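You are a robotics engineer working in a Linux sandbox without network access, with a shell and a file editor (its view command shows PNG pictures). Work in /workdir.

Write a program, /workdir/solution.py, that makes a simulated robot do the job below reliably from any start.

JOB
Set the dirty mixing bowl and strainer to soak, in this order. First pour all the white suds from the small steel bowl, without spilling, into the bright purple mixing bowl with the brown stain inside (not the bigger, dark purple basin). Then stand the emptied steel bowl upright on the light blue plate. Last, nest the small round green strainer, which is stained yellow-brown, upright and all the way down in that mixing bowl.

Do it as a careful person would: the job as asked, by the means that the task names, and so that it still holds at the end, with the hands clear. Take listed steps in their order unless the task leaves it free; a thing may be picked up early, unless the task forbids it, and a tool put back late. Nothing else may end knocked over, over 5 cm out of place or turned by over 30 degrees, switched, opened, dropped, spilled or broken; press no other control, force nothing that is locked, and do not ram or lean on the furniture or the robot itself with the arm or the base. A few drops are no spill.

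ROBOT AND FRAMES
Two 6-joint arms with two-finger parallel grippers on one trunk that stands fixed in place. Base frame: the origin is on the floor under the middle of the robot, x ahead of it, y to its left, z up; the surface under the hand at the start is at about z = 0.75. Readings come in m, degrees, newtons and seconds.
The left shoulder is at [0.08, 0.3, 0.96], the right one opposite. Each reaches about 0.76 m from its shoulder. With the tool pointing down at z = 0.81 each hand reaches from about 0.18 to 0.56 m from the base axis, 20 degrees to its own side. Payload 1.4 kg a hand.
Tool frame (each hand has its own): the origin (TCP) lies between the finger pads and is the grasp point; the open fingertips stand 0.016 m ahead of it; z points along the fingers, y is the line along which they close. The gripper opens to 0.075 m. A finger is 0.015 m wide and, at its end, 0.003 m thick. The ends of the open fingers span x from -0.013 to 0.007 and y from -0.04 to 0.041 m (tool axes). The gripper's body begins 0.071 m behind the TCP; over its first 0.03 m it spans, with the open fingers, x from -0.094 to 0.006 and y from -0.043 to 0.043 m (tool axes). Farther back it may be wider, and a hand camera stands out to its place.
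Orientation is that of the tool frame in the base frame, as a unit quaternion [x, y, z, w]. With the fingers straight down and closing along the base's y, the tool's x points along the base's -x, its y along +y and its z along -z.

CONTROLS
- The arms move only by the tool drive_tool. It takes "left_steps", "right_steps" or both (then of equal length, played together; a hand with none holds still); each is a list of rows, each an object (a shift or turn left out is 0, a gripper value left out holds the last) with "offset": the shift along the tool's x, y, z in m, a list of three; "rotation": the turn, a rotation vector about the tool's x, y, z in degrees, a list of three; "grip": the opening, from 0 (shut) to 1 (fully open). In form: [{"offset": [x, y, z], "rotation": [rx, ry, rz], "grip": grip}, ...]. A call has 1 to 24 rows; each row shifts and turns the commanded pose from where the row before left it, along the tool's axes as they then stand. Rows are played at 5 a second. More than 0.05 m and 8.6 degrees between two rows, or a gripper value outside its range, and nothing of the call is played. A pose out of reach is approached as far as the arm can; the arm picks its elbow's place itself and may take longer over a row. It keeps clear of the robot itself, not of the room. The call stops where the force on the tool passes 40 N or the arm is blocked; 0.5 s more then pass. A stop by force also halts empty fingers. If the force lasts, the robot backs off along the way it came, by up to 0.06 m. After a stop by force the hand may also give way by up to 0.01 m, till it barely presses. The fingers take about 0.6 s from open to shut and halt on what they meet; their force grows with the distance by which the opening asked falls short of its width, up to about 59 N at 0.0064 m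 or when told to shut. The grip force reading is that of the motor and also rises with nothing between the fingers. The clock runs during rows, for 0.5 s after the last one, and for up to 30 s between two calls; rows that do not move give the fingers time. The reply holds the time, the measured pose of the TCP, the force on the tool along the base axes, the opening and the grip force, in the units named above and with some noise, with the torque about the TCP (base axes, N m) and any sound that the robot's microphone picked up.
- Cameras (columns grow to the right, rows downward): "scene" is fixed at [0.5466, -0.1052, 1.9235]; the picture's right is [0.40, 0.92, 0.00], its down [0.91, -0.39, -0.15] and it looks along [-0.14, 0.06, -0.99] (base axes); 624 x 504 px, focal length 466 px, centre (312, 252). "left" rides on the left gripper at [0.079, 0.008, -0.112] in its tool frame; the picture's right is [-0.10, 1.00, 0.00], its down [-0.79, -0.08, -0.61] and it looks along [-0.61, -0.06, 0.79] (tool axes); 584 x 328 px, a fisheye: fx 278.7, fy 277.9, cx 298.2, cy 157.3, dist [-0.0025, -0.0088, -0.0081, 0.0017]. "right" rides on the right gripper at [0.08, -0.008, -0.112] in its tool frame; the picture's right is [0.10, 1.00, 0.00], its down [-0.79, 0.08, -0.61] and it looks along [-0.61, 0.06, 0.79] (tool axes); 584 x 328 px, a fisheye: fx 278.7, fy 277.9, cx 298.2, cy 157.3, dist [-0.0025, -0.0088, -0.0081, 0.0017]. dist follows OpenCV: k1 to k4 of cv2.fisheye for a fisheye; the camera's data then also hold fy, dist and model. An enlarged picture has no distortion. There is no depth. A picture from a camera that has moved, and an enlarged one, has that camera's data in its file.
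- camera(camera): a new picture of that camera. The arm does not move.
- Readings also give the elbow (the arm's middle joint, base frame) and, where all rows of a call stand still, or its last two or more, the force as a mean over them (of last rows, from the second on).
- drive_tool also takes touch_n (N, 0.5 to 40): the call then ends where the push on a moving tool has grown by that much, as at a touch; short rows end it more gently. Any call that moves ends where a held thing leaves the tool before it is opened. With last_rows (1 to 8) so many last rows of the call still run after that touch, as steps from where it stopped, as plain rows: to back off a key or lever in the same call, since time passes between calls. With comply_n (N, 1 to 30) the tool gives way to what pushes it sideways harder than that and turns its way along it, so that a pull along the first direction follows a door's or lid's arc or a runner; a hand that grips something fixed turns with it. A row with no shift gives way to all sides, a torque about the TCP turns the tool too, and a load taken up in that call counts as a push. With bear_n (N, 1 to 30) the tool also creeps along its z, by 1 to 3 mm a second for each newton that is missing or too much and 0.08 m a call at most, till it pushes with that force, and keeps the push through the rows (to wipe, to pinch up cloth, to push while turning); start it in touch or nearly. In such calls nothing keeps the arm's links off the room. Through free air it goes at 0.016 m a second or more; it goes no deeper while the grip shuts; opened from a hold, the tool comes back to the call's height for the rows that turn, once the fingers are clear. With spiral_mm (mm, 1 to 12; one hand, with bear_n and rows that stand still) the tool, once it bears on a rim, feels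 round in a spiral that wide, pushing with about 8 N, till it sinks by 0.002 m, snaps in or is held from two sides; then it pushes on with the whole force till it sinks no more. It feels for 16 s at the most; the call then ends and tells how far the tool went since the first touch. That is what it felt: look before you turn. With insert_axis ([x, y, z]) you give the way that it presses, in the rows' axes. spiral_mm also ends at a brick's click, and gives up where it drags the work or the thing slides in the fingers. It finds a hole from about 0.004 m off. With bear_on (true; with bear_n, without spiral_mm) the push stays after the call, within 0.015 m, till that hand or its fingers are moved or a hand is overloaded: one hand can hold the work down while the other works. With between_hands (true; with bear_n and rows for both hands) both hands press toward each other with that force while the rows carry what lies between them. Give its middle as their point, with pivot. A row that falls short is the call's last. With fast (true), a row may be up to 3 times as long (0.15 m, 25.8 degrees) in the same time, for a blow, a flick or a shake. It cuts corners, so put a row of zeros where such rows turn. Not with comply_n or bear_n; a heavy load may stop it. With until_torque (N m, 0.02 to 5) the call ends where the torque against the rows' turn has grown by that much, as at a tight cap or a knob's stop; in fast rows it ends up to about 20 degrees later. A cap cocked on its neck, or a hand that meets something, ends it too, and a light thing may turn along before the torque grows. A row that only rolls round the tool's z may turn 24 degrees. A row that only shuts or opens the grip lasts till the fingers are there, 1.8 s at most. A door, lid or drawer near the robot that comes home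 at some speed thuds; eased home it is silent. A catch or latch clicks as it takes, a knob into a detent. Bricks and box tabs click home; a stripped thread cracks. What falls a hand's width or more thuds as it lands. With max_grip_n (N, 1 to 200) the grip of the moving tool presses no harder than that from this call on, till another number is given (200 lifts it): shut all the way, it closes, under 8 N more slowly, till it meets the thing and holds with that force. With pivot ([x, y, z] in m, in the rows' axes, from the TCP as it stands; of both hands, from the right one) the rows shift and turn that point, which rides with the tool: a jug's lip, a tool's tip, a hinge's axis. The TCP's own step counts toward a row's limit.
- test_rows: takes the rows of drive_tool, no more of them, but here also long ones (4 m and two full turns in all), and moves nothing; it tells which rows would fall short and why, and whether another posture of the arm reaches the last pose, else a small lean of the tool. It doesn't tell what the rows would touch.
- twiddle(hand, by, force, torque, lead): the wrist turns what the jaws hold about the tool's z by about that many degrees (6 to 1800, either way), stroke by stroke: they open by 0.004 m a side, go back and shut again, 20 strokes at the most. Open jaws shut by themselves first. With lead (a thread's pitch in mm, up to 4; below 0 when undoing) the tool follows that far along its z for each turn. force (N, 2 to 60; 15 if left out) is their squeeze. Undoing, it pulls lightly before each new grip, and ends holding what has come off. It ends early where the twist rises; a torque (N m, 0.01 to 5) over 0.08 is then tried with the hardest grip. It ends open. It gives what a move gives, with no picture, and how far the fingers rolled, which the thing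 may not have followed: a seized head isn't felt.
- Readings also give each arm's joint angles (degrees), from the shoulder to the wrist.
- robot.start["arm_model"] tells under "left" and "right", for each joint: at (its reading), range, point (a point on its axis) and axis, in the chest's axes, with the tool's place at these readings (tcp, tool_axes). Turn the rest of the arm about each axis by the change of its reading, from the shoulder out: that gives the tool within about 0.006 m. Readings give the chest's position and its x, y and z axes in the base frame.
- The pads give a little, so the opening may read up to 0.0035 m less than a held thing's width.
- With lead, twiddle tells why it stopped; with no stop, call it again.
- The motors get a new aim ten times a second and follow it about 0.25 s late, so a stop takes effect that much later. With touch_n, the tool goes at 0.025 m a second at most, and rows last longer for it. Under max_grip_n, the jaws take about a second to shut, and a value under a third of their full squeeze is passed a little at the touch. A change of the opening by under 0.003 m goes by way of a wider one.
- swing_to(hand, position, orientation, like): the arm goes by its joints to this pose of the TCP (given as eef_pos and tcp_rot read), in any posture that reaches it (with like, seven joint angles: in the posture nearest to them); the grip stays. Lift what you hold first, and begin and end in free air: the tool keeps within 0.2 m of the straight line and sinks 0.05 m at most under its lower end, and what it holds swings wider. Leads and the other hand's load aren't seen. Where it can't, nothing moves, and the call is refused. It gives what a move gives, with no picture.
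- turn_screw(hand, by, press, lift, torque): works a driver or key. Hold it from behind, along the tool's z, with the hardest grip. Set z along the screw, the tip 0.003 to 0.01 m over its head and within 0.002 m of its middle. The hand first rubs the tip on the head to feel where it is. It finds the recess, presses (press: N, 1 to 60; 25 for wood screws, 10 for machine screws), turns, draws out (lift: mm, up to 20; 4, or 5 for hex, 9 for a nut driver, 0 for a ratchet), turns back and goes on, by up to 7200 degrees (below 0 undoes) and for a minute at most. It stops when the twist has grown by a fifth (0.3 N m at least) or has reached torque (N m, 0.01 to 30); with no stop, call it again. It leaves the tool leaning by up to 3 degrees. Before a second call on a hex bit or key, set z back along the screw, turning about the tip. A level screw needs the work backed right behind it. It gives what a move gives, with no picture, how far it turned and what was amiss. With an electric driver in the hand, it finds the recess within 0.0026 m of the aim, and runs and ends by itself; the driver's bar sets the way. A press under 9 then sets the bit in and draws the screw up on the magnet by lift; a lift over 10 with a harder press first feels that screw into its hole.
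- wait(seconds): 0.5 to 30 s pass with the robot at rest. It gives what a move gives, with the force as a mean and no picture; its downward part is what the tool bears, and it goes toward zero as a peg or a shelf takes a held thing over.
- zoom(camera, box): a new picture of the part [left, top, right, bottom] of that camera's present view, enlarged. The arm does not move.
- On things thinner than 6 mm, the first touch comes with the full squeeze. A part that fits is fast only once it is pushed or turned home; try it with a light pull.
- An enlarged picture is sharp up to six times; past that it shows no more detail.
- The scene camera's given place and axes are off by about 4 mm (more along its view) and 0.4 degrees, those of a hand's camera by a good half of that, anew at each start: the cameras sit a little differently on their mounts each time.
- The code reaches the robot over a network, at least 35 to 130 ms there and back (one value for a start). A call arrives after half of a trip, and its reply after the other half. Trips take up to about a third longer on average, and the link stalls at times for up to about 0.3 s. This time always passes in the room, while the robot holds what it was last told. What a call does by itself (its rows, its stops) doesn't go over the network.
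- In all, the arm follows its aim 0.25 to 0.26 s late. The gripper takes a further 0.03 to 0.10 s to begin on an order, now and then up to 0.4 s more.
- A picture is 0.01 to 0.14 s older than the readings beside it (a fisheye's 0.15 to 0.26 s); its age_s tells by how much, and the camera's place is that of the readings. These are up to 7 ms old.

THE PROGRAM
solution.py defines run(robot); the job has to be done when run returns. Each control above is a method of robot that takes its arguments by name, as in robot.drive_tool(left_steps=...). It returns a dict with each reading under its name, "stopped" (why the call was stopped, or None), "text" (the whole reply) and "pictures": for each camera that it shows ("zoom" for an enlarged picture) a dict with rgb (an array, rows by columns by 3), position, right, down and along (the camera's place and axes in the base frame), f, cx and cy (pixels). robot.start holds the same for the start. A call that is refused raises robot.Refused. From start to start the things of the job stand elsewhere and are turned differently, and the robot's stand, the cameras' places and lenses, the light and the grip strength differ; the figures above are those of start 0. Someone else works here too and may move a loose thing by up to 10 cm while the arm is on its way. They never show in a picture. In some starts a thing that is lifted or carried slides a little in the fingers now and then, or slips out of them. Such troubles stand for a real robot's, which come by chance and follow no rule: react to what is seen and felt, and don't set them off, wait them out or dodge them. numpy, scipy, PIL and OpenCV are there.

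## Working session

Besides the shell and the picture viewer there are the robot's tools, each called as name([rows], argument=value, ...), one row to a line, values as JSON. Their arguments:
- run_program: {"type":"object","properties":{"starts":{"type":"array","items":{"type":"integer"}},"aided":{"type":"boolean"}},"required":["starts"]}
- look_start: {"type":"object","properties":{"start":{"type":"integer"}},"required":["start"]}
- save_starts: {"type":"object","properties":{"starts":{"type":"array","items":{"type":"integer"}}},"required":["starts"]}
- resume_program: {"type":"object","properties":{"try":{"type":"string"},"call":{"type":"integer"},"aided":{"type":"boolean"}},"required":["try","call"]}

Start 0 reads:
clock: 0.0
left_eef_pos: [0.3939, 0.3005, 0.8895]
left_tcp_rot: [0.0, 1.0, -0.003, -0.006]
left_ft_force: [-1.0, -0.3, 0.6]
left_wrist_torque: [-0.02, -0.04, 0.0]
left_finger_gap: 0.075
left_gripper_force: 0.1
left_joint angles: [-0.2, 26.5, 0.0, 92.7, 61.6, 89.6, -0.3]
left_elbow: [0.1981, 0.3008, 1.1961]
right_eef_pos: [0.3974, -0.2995, 0.8851]
right_tcp_rot: [-0.002, 1.0, 0.003, 0.002]
right_ft_force: [0.8, -0.6, -0.8]
right_wrist_torque: [0.0, -0.02, 0.04]
right_finger_gap: 0.075
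right_gripper_force: 0.1
right_joint angles: [-0.1, 26.7, 0.0, 93.3, 59.8, 89.7, -0.3]
right_elbow: [0.1989, -0.2998, 1.1959]
chest position: [-0.0001, -0.0, 0.9602]
chest axes: [[1.0, 0.0, 0.0], [0.0, 1.0, 0.0], [0.0, 0.0, 1.0]]
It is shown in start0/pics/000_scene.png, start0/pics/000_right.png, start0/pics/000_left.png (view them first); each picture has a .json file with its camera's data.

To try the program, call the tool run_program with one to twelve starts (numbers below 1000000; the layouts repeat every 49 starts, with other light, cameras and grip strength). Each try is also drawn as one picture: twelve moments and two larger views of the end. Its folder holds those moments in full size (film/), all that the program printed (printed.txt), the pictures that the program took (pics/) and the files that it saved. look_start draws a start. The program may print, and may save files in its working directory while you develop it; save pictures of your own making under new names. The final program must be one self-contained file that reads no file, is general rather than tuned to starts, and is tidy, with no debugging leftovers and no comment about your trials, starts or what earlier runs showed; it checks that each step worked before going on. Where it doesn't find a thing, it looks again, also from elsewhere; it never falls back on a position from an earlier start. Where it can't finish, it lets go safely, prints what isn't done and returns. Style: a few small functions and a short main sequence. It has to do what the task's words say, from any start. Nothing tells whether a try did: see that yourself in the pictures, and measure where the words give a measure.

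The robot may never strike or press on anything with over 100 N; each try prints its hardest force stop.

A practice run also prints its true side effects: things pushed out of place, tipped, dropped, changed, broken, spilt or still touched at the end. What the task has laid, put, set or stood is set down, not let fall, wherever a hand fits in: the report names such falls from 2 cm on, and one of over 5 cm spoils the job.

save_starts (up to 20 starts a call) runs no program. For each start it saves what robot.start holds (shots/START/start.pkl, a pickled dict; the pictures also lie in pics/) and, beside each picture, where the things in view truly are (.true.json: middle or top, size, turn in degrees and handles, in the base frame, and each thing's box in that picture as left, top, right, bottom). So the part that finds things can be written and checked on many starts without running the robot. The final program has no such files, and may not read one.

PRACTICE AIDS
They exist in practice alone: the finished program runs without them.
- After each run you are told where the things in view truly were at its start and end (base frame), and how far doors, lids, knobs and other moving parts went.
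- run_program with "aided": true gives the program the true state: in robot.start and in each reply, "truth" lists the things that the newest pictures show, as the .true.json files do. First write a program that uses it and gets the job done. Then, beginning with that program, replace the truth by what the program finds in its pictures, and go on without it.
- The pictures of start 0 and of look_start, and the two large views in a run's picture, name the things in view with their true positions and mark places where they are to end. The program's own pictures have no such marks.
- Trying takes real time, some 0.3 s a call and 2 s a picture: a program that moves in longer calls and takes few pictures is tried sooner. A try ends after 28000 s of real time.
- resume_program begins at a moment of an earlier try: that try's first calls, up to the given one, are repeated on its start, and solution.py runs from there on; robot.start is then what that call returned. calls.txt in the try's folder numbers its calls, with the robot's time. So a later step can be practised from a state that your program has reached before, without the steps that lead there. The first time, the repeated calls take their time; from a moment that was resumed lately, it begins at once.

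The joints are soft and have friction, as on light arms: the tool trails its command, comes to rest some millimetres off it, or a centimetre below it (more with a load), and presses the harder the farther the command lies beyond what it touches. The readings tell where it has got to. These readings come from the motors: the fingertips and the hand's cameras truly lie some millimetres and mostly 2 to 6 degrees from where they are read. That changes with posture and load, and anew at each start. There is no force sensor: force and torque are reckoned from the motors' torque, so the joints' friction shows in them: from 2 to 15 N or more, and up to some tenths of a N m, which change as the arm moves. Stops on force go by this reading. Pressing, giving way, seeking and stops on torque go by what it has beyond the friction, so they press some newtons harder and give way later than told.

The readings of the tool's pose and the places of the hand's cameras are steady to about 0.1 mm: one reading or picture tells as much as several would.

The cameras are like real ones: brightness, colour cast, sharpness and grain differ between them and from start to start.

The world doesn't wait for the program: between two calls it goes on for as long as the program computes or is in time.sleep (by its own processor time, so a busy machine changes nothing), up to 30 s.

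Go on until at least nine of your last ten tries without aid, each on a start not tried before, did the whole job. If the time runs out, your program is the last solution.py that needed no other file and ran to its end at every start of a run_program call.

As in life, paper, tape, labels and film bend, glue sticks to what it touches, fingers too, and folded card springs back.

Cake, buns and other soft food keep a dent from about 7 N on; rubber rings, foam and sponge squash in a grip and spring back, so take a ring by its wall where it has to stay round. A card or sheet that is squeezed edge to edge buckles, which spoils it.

```bash
cd /workdir; ls -laR . | head -50; cat start0/pics/*.json; nproc; free -g; python3 -V
```

```text
.:
total 16
drwxr-xr-x  4 agent agent 4096 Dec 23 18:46 .
drwxr-xr-x 22 root  root  4096 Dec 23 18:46 ..
drwxr-xr-x  2 agent agent 4096 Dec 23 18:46 pics
drwxr-xr-x  3 agent agent 4096 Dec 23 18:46 start0

./pics:
total 8
drwxr-xr-x 2 agent agent 4096 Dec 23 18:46 .
drwxr-xr-x 4 agent agent 4096 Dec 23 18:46 ..

./start0:
total 12
drwxr-xr-x 3 agent agent 4096 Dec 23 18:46 .
drwxr-xr-x 4 agent agent 4096 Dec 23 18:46 ..
drwxr-xr-x 2 agent agent 4096 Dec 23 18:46 pics

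./start0/pics:
total 1112
drwxr-xr-x 2 agent agent   4096 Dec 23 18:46 .
drwxr-xr-x 3 agent agent   4096 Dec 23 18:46 ..
-rw-r--r-- 1 agent agent    277 Jan  1  1970 000_left.json
-rw-r--r-- 1 agent agent 280641 Jan  1  1970 000_left.png
-rw-r--r-- 1 agent agent    277 Jan  1  1970 000_right.json
-rw-r--r-- 1 agent agent 295851 Jan  1  1970 000_right.png
-rw-r--r-- 1 agent agent    196 Jan  1  1970 000_scene.json
-rw-r--r-- 1 agent agent 532973 Jan  1  1970 000_scene.png
{"position": [0.3154, 0.3086, 1.0024], "right": [0.0976, 0.9952, -0.0074], "down": [0.7956, -0.0735, 0.6013], "along": [0.5979, -0.0645, -0.799], "f": 278.7, "cx": 298.2, "cy": 157.3, "fy": 277.9, "dist": [-0.0025, -0.0088, -0.0081, 0.0017], "model": "fisheye", "age_s": 0.228}{"position": [0.3172, -0.3084, 0.9968], "right": [-0.1018, 0.9948, 0.0062], "down": [0.7853, 0.0765, 0.6143], "along": [0.6105, 0.0675, -0.7891], "f": 278.7, "cx": 298.2, "cy": 157.3, "fy": 277.9, "dist": [-0.0025, -0.0088, -0.0081, 0.0017], "model": "fisheye", "age_s": 0.234}{"position": [0.5466, -0.1052, 1.9235], "right": [0.3956, 0.9184, 0.0], "down": [0.9076, -0.391, -0.153], "along": [-0.1405, 0.0605, -0.9882], "f": 466.4, "cx": 312.0, "cy": 252.0, "age_s": 0.105}2
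               total        used        free      shared  buff/cache   available
Mem:               3           0           3           0           0           3
Swap:              0           0           0
Python 3.13.15
```

View /workdir/start0/pics/000_scene.png

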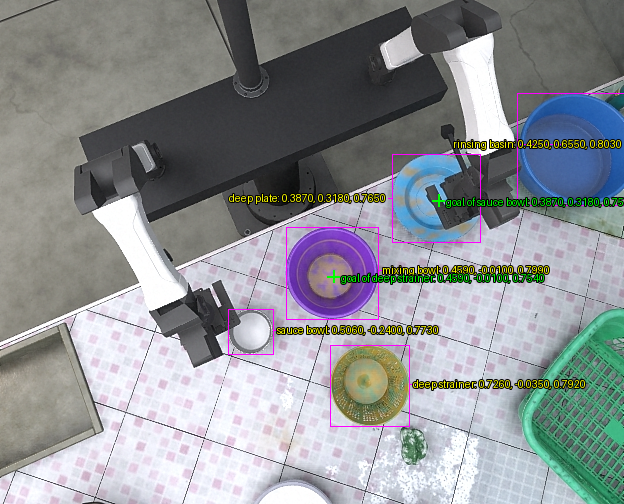

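View /workdir/start0/pics/000_left.png

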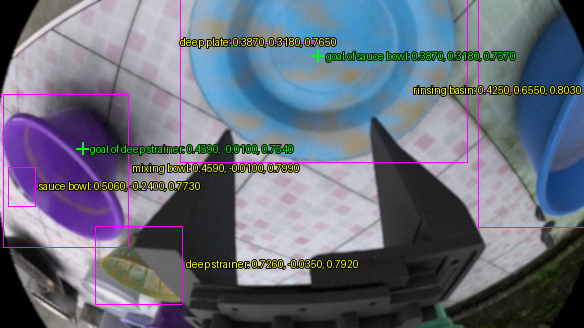

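View /workdir/start0/pics/000_right.png

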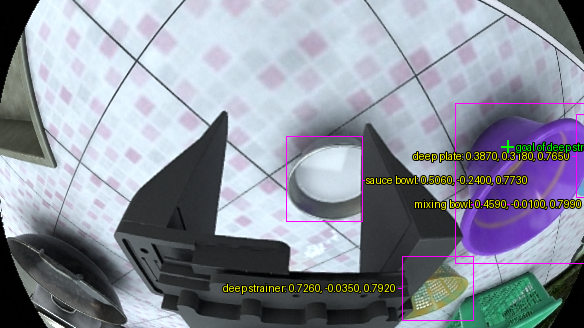

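save_starts(starts=[0,1,2,3,4,5,6,7,8,9,10,11,12,13,14,15,16,17,18,19])

```text
shots/0: start.pkl, pics/000_scene.true.json, pics/000_right.true.json, pics/000_left.true.json
shots/1: start.pkl, pics/000_scene.true.json, pics/000_right.true.json, pics/000_left.true.json
shots/2: start.pkl, pics/000_scene.true.json, pics/000_right.true.json, pics/000_left.true.json
shots/3: start.pkl, pics/000_scene.true.json, pics/000_right.true.json, pics/000_left.true.json
shots/4: start.pkl, pics/000_scene.true.json, pics/000_right.true.json, pics/000_left.true.json
shots/5: start.pkl, pics/000_scene.true.json, pics/000_right.true.json, pics/000_left.true.json
shots/6: start.pkl, pics/000_scene.true.json, pics/000_right.true.json, pics/000_left.true.json
shots/7: start.pkl, pics/000_scene.true.json, pics/000_right.true.json, pics/000_left.true.json
shots/8: start.pkl, pics/000_scene.true.json, pics/000_right.true.json, pics/000_left.true.json
shots/9: start.pkl, pics/000_scene.true.json, pics/000_right.true.json, pics/000_left.true.json
shots/10: start.pkl, pics/000_scene.true.json, pics/000_right.true.json, pics/000_left.true.json
shots/11: start.pkl, pics/000_scene.true.json, pics/000_right.true.json, pics/000_left.true.json
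shots/12: start.pkl, pics/000_scene.true.json, pics/000_right.true.json, pics/000_left.true.json
shots/13: start.pkl, pics/000_scene.true.json, pics/000_right.true.json, pics/000_left.true.json
shots/14: start.pkl, pics/000_scene.true.json, pics/000_right.true.json, pics/000_left.true.json
shots/15: start.pkl, pics/000_scene.true.json, pics/000_right.true.json, pics/000_left.true.json
shots/16: start.pkl, pics/000_scene.true.json, pics/000_right.true.json, pics/000_left.true.json
shots/17: start.pkl, pics/000_scene.true.json, pics/000_right.true.json, pics/000_left.true.json
shots/18: start.pkl, pics/000_scene.true.json, pics/000_right.true.json, pics/000_left.true.json
shots/19: start.pkl, pics/000_scene.true.json, pics/000_right.true.json, pics/000_left.true.json
```

```bash
cd /workdir; ls -R shots/0; cat shots/0/pics/000_scene.true.json; echo; python3 -c "
import pickle
d=pickle.load(open('shots/0/start.pkl','rb'))
for k,v in d.items():
    if k=='pictures':
        for c,p in v.items(): print(c,{a:(b if a!='rgb' else b.shape) for a,b in p.items()})
    else: print(k,repr(v))
"; pip list 2>/dev/null
```

```text
shots/0:
pics
start.pkl

shots/0/pics:
000_left.json
000_left.png
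000_left.true.json
000_right.json
000_right.png
000_right.true.json
000_scene.json
000_scene.png
000_scene.true.json
{"time_s": 0.0, "things": [{"name": "sauce bowl", "centre": [0.506, -0.24, 0.773], "size": [0.104, 0.104, 0.047], "yaw": -48.0, "tilt": 0, "foot_top_z": [0.75, 0.797], "box": [228, 309, 273, 354]}, {"name": "mixing bowl", "centre": [0.459, -0.01, 0.799], "size": [0.214, 0.214, 0.097], "yaw": 101.0, "tilt": 0, "foot_top_z": [0.75, 0.847], "box": [286, 227, 378, 319]}, {"name": "deep plate", "centre": [0.387, 0.318, 0.765], "size": [0.23, 0.23, 0.031], "yaw": 80.0, "tilt": 0, "foot_top_z": [0.75, 0.781], "box": [392, 154, 480, 242]}, {"name": "deep strainer", "centre": [0.726, -0.035, 0.792], "size": [0.176, 0.176, 0.084], "yaw": 109.0, "tilt": 0, "foot_top_z": [0.75, 0.834], "box": [330, 345, 409, 426]}, {"name": "purple bowl", "top": [0.459, -0.01, 0.754], "size": [0.085, 0.085], "yaw": 101.0}, {"name": "rinsing basin", "centre": [0.425, 0.655, 0.803], "size": [0.28, 0.28, 0.106], "yaw": -90.0, "tilt": 0, "foot_top_z": [0.75, 0.856], "box": [517, 93, 624, 205]}]}
stopped None
text 'clock: 0.0\nleft_eef_pos: [0.3939, 0.3005, 0.8895]\nleft_tcp_rot: [0.0, 1.0, -0.003, -0.006]\nleft_ft_force: [-1.0, -0.3, 0.6]\nleft_wrist_torque: [-0.02, -0.04, 0.0]\nleft_finger_gap: 0.075\nleft_gripper_force: 0.1\nleft_joint angles: [-0.2, 26.5, 0.0, 92.7, 61.6, 89.6, -0.3]\nleft_elbow: [0.1981, 0.3008, 1.1961]\nright_eef_pos: [0.3974, -0.2995, 0.8851]\nright_tcp_rot: [-0.002, 1.0, 0.003, 0.002]\nright_ft_force: [0.8, -0.6, -0.8]\nright_wrist_torque: [0.0, -0.02, 0.04]\nright_finger_gap: 0.075\nright_gripper_force: 0.1\nright_joint angles: [-0.1, 26.7, 0.0, 93.3, 59.8, 89.7, -0.3]\nright_elbow: [0.1989, -0.2998, 1.1959]\nchest position: [-0.0001, -0.0, 0.9602]\nchest axes: [[1.0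, 0.0, 0.0], [0.0, 1.0, 0.0], [0.0, 0.0, 1.0]]'
clock 0.0
left_eef_pos [0.3939, 0.3005, 0.8895]
left_tcp_rot [0.0, 1.0, -0.003, -0.006]
left_ft_force [-1.0, -0.3, 0.6]
left_wrist_torque [-0.02, -0.04, 0.0]
left_finger_gap 0.075
left_gripper_force 0.1
left_joint angles [-0.2, 26.5, 0.0, 92.7, 61.6, 89.6, -0.3]
left_elbow [0.1981, 0.3008, 1.1961]
right_eef_pos [0.3974, -0.2995, 0.8851]
right_tcp_rot [-0.002, 1.0, 0.003, 0.002]
right_ft_force [0.8, -0.6, -0.8]
right_wrist_torque [0.0, -0.02, 0.04]
right_finger_gap 0.075
right_gripper_force 0.1
right_joint angles [-0.1, 26.7, 0.0, 93.3, 59.8, 89.7, -0.3]
right_elbow [0.1989, -0.2998, 1.1959]
chest position [-0.0001, -0.0, 0.9602]
chest axes [[1.0, 0.0, 0.0], [0.0, 1.0, 0.0], [0.0, 0.0, 1.0]]
scene {'position': array([ 0.5466, -0.1052,  1.9235]), 'right': array([0.3956, 0.9184, 0.    ]), 'down': array([ 0.9076, -0.391 , -0.153 ]), 'along': array([-0.1405,  0.0605, -0.9882]), 'f': 466.4, 'cx': 312.0, 'cy': 252.0, 'age_s': 0.105, 'rgb': (504, 624, 3)}
right {'position': array([ 0.3172, -0.3084,  0.9968]), 'right': array([-0.1018,  0.9948,  0.0062]), 'down': array([0.7853, 0.0765, 0.6143]), 'along': array([ 0.6105,  0.0675, -0.7891]), 'f': 278.7, 'cx': 298.2, 'cy': 157.3, 'fy': 277.9, 'dist': array([-0.0025, -0.0088, -0.0081,  0.0017]), 'model': 'fisheye', 'age_s': 0.234, 'rgb': (328, 584, 3)}
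left {'position': array([0.3154, 0.3086, 1.0024]), 'right': array([ 0.0976,  0.9952, -0.0074]), 'down': array([ 0.7956, -0.0735,  0.6013]), 'along': array([ 0.5979, -0.0645, -0.799 ]), 'f': 278.7, 'cx': 298.2, 'cy': 157.3, 'fy': 277.9, 'dist': array([-0.0025, -0.0088, -0.0081,  0.0017]), 'model': 'fisheye', 'age_s': 0.228, 'rgb': (328, 584, 3)}
arm_model {'left': {'at': [-0.25, 26.5, 0.0, 92.65, 61.59, 89.64, -0.27], 'range': [[-148.0, 173.0], [-88.0, 118.0], [0.0, 0.0], [2.0, 175.0], [-88.0, 88.0], [2.0, 178.0], [-118.0, 118.0]], 'point': [[0.06, 0.3, -0.0409], [0.08, 0.3001, 0.0], [0.08, 0.3001, 0.0], [0.1978, 0.3006, 0.2363], [0.441, 0.3016, 0.1693], [0.4795, 0.3018, 0.0948], [0.4396, 0.3014, 0.06]], 'axis': [[0.0, 0.0, -1.0], [-0.0043, 1.0, 0.0], [0.0, 0.0, 0.0], [-0.0043, 1.0, 0.0], [-0.0043, 1.0, 0.0], [0.9999, 0.0043, -0.0129], [0.0129, 0.0064, 0.9999]], 'slides': [False, False, False, False, False, False, False], 'tcp': [0.3939, 0.3006, -0.0704], 'tool_axes': [[-0.9999, 0.0005, 0.0129], [0.0004, 1.0, -0.0064], [-0.0129, -0.0064, -0.9999]]}, 'right': {'at': [-0.06, 26.7, 0.0, 93.28, 59.85, 89.65, -0.33], 'range': [[-148.0, 173.0], [-88.0, 118.0], [0.0, 0.0], [2.0, 175.0], [-88.0, 88.0], [2.0, 178.0], [-118.0, 118.0]], 'point': [[0.06, -0.3, -0.0409], [0.08, -0.3, 0.0], [0.08, -0.3, 0.0], [0.1986, -0.3001, 0.2359], [0.4408, -0.3004, 0.1654], [0.4805, -0.3004, 0.0915], [0.4412, -0.3002, 0.0561]], 'axis': [[0.0, 0.0, 1.0], [0.001, 1.0, 0.0], [0.0, 0.0, 0.0], [0.001, 1.0, 0.0], [0.001, 1.0, 0.0], [-1.0, 0.001, -0.0031], [0.0031, 0.0061, -1.0]], 'slides': [False, False, False, False, False, False, False], 'tcp': [0.3976, -0.2996, -0.075], 'tool_axes': [[-1.0, -0.0047, -0.0031], [-0.0047, 1.0, 0.0061], [0.0031, 0.0061, -1.0]]}}
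```

save_starts(starts=[20,21,22,23,24,25,26,27,28,29,30,31,32,33,34,35,36,37,38,39])

```text
shots/20: start.pkl, pics/000_scene.true.json, pics/000_right.true.json, pics/000_left.true.json
shots/21: start.pkl, pics/000_scene.true.json, pics/000_right.true.json, pics/000_left.true.json
shots/22: start.pkl, pics/000_scene.true.json, pics/000_right.true.json, pics/000_left.true.json
shots/23: start.pkl, pics/000_scene.true.json, pics/000_right.true.json, pics/000_left.true.json
shots/24: start.pkl, pics/000_scene.true.json, pics/000_right.true.json, pics/000_left.true.json
shots/25: start.pkl, pics/000_scene.true.json, pics/000_right.true.json, pics/000_left.true.json
shots/26: start.pkl, pics/000_scene.true.json, pics/000_right.true.json, pics/000_left.true.json
shots/27: start.pkl, pics/000_scene.true.json, pics/000_right.true.json, pics/000_left.true.json
shots/28: start.pkl, pics/000_scene.true.json, pics/000_right.true.json, pics/000_left.true.json
shots/29: start.pkl, pics/000_scene.true.json, pics/000_right.true.json, pics/000_left.true.json
shots/30: start.pkl, pics/000_scene.true.json, pics/000_right.true.json, pics/000_left.true.json
shots/31: start.pkl, pics/000_scene.true.json, pics/000_right.true.json, pics/000_left.true.json
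shots/32: start.pkl, pics/000_scene.true.json, pics/000_right.true.json, pics/000_left.true.json
shots/33: start.pkl, pics/000_scene.true.json, pics/000_right.true.json, pics/000_left.true.json
shots/34: start.pkl, pics/000_scene.true.json, pics/000_right.true.json, pics/000_left.true.json
shots/35: start.pkl, pics/000_scene.true.json, pics/000_right.true.json, pics/000_left.true.json
shots/36: start.pkl, pics/000_scene.true.json, pics/000_right.true.json, pics/000_left.true.json
shots/37: start.pkl, pics/000_scene.true.json, pics/000_right.true.json, pics/000_left.true.json
shots/38: start.pkl, pics/000_scene.true.json, pics/000_right.true.json, pics/000_left.true.json
shots/39: start.pkl, pics/000_scene.true.json, pics/000_right.true.json, pics/000_left.true.json
```

```bash
cd /workdir; mkdir -p tools view; cat > tools/tab.py <<'E'
import json,glob,pickle,numpy as np
for s in range(40):
    t=json.load(open(f'shots/{s}/pics/000_scene.true.json'))['things']
    d=pickle.load(open(f'shots/{s}/start.pkl','rb'))
    o=f'{s:2d} '
    for th in t:
        if 'centre' in th: o+=f"{th['name'][:10]}:{th['centre'][0]:.3f},{th['centre'][1]:.3f} D{th['size'][0]:.3f} H{th['size'][2]:.3f} t{th['tilt']} z{th['foot_top_z'][0]} | "
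    print(o, d['pictures']['scene']['position'], d['pictures']['scene']['f'])
E
python3 tools/tab.py
cat > tools/mont.py <<'E'
import pickle,sys,numpy as np
from PIL import Image,ImageDraw
def mont(ims,cols,out):
    w=max(i.width for i in ims);h=max(i.height for i in ims)
    M=Image.new('RGB',(w*cols,h*((len(ims)+cols-1)//cols)))
    for k,i in enumerate(ims): M.paste(i,(w*(k%cols),h*(k//cols)))
    M.save(out)
if __name__=='__main__':
  for b in range(0,40,9):
    ims=[]
    for s in range(b,min(b+9,40)):
        d=pickle.load(open(f'shots/{s}/start.pkl','rb'))
        i=Image.fromarray(d['pictures']['scene']['rgb']); ImageDraw.Draw(i).text((5,5),str(s),fill=(255,255,0)); ims.append(i)
    mont(ims,3,f'view/m{b}.png')
E
python3 tools/mont.py
```

```text
 0 sauce bowl:0.506,-0.240 D0.104 H0.047 t0 z0.75 | mixing bow:0.459,-0.010 D0.214 H0.097 t0 z0.75 | deep plate:0.387,0.318 D0.230 H0.031 t0 z0.75 | deep strai:0.726,-0.035 D0.176 H0.084 t0 z0.75 | rinsing ba:0.425,0.655 D0.280 H0.106 t0 z0.75 |  [ 0.5466 -0.1052  1.9235] 466.4
 1 sauce bowl:0.472,-0.248 D0.104 H0.047 t0 z0.75 | mixing bow:0.449,-0.028 D0.214 H0.097 t0 z0.75 | deep plate:0.438,0.346 D0.230 H0.031 t0 z0.75 | deep strai:0.680,0.080 D0.176 H0.084 t0 z0.75 | rinsing ba:0.425,0.655 D0.280 H0.106 t0 z0.75 |  [0.2273 0.1591 1.9079] 692.4
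 2 sauce bowl:0.461,-0.277 D0.104 H0.047 t0 z0.75 | mixing bow:0.484,-0.034 D0.214 H0.097 t0 z0.75 | deep plate:0.496,0.279 D0.230 H0.031 t0 z0.75 | deep strai:0.722,-0.001 D0.176 H0.084 t0 z0.75 | rinsing ba:0.425,0.655 D0.280 H0.106 t0 z0.75 |  [0.7892 0.2631 1.8495] 646.6
 3 sauce bowl:0.433,-0.281 D0.104 H0.047 t0 z0.75 | mixing bow:0.446,-0.070 D0.214 H0.097 t0 z0.75 | deep plate:0.409,0.237 D0.230 H0.031 t0 z0.75 | deep strai:0.716,-0.029 D0.176 H0.084 t0 z0.75 | rinsing ba:0.425,0.605 D0.280 H0.106 t0 z0.75 |  [ 0.226  -0.0357  1.8919] 557.8
 4 sauce bowl:0.406,-0.268 D0.104 H0.047 t0 z0.75 | mixing bow:0.452,-0.036 D0.214 H0.097 t0 z0.75 | deep plate:0.393,0.319 D0.230 H0.031 t0 z0.75 | deep strai:0.700,0.000 D0.176 H0.084 t0 z0.75 | rinsing ba:0.425,0.655 D0.280 H0.106 t0 z0.75 |  [ 0.2737 -0.2814  2.2265] 692.4
 5 sauce bowl:0.425,-0.187 D0.104 H0.047 t0 z0.75 | mixing bow:0.457,0.008 D0.214 H0.097 t0 z0.75 | deep plate:0.447,0.275 D0.230 H0.031 t0 z0.75 | deep strai:0.754,0.014 D0.176 H0.084 t0 z0.75 | rinsing ba:0.475,0.705 D0.280 H0.106 t0 z0.75 |  [ 0.3953 -0.0799  1.8825] 443.9
 6 sauce bowl:0.509,-0.235 D0.104 H0.047 t0 z0.75 | mixing bow:0.408,0.034 D0.214 H0.097 t0 z0.75 | deep plate:0.457,0.345 D0.230 H0.031 t0 z0.75 | deep strai:0.736,0.050 D0.176 H0.084 t0 z0.75 | rinsing ba:0.425,0.705 D0.280 H0.106 t0 z0.75 |  [0.7732 0.5401 2.1727] 692.4
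 7 sauce bowl:0.567,-0.281 D0.104 H0.047 t0 z0.75 | mixing bow:0.450,-0.004 D0.214 H0.097 t0 z0.75 | deep plate:0.541,0.258 D0.230 H0.031 t0 z0.75 | deep strai:0.761,-0.013 D0.176 H0.084 t0 z0.75 | rinsing ba:0.475,0.605 D0.280 H0.106 t0 z0.75 |  [0.398  0.0184 1.8688] 561.5
 8 sauce bowl:0.584,-0.261 D0.104 H0.047 t0 z0.75 | mixing bow:0.521,-0.023 D0.214 H0.097 t0 z0.75 | deep plate:0.573,0.338 D0.230 H0.031 t0 z0.75 | deep strai:0.767,-0.035 D0.176 H0.084 t0 z0.75 | rinsing ba:0.475,0.655 D0.280 H0.106 t0 z0.75 |  [0.3331 0.335  1.8561] 477.3
 9 sauce bowl:0.412,-0.285 D0.104 H0.047 t0 z0.75 | mixing bow:0.446,-0.035 D0.214 H0.097 t0 z0.75 | deep plate:0.538,0.279 D0.230 H0.031 t0 z0.75 | deep strai:0.736,-0.006 D0.176 H0.084 t0 z0.75 | rinsing ba:0.475,0.705 D0.280 H0.106 t0 z0.75 |  [0.6208 0.055  2.2434] 692.4
10 sauce bowl:0.460,-0.186 D0.104 H0.047 t0 z0.75 | mixing bow:0.510,0.001 D0.214 H0.097 t0 z0.75 | deep plate:0.482,0.346 D0.230 H0.031 t0 z0.75 | deep strai:0.758,0.050 D0.176 H0.084 t0 z0.75 | rinsing ba:0.475,0.655 D0.280 H0.106 t0 z0.75 |  [0.5237 0.244  2.2844] 623.6
11 sauce bowl:0.433,-0.392 D0.104 H0.047 t0 z0.75 | mixing bow:0.452,-0.025 D0.214 H0.097 t0 z0.75 | deep plate:0.422,0.300 D0.230 H0.031 t0 z0.75 | deep strai:0.690,-0.017 D0.176 H0.084 t0 z0.75 | rinsing ba:0.425,0.605 D0.280 H0.106 t0 z0.75 |  [ 0.6094 -0.2788  1.9338] 509.0
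12 sauce bowl:0.418,-0.144 D0.104 H0.047 t0 z0.75 | mixing bow:0.530,0.040 D0.214 H0.097 t0 z0.75 | deep plate:0.568,0.350 D0.230 H0.031 t0 z0.75 | deep strai:0.777,0.037 D0.176 H0.084 t0 z0.75 | rinsing ba:0.475,0.705 D0.280 H0.106 t0 z0.75 |  [0.6737 0.1526 1.8795] 490.4
13 sauce bowl:0.390,-0.273 D0.104 H0.047 t0 z0.75 | mixing bow:0.443,-0.044 D0.214 H0.097 t0 z0.75 | deep plate:0.480,0.243 D0.230 H0.031 t0 z0.75 | deep strai:0.714,-0.104 D0.176 H0.084 t0 z0.75 | rinsing ba:0.425,0.605 D0.280 H0.106 t0 z0.75 |  [0.2295 0.0297 1.8647] 543.8
14 sauce bowl:0.483,-0.210 D0.104 H0.047 t0 z0.75 | mixing bow:0.480,-0.010 D0.214 H0.097 t0 z0.75 | deep plate:0.500,0.250 D0.230 H0.031 t0 z0.75 | deep strai:0.728,0.000 D0.176 H0.084 t0 z0.75 | rinsing ba:0.425,0.655 D0.280 H0.106 t0 z0.75 |  [ 0.3202 -0.1046  1.8315] 531.3
15 sauce bowl:0.423,-0.308 D0.104 H0.047 t0 z0.75 | mixing bow:0.502,-0.055 D0.214 H0.097 t0 z0.75 | deep plate:0.489,0.384 D0.230 H0.031 t0 z0.75 | deep strai:0.731,0.099 D0.176 H0.084 t0 z0.75 | rinsing ba:0.425,0.705 D0.280 H0.106 t0 z0.75 |  [0.5096 0.3154 2.305 ] 673.1Traceback (most recent call last):
  File "/workdir/tools/tab.py", line 7, in <module>
    if 'centre' in th: o+=f"{th['name'][:10]}:{th['centre'][0]:.3f},{th['centre'][1]:.3f} D{th['size'][0]:.3f} H{th['size'][2]:.3f} t{th['tilt']} z{th['foot_top_z'][0]} | "
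                                                                                            ~~^^^^^^^^
KeyError: 'size'
```

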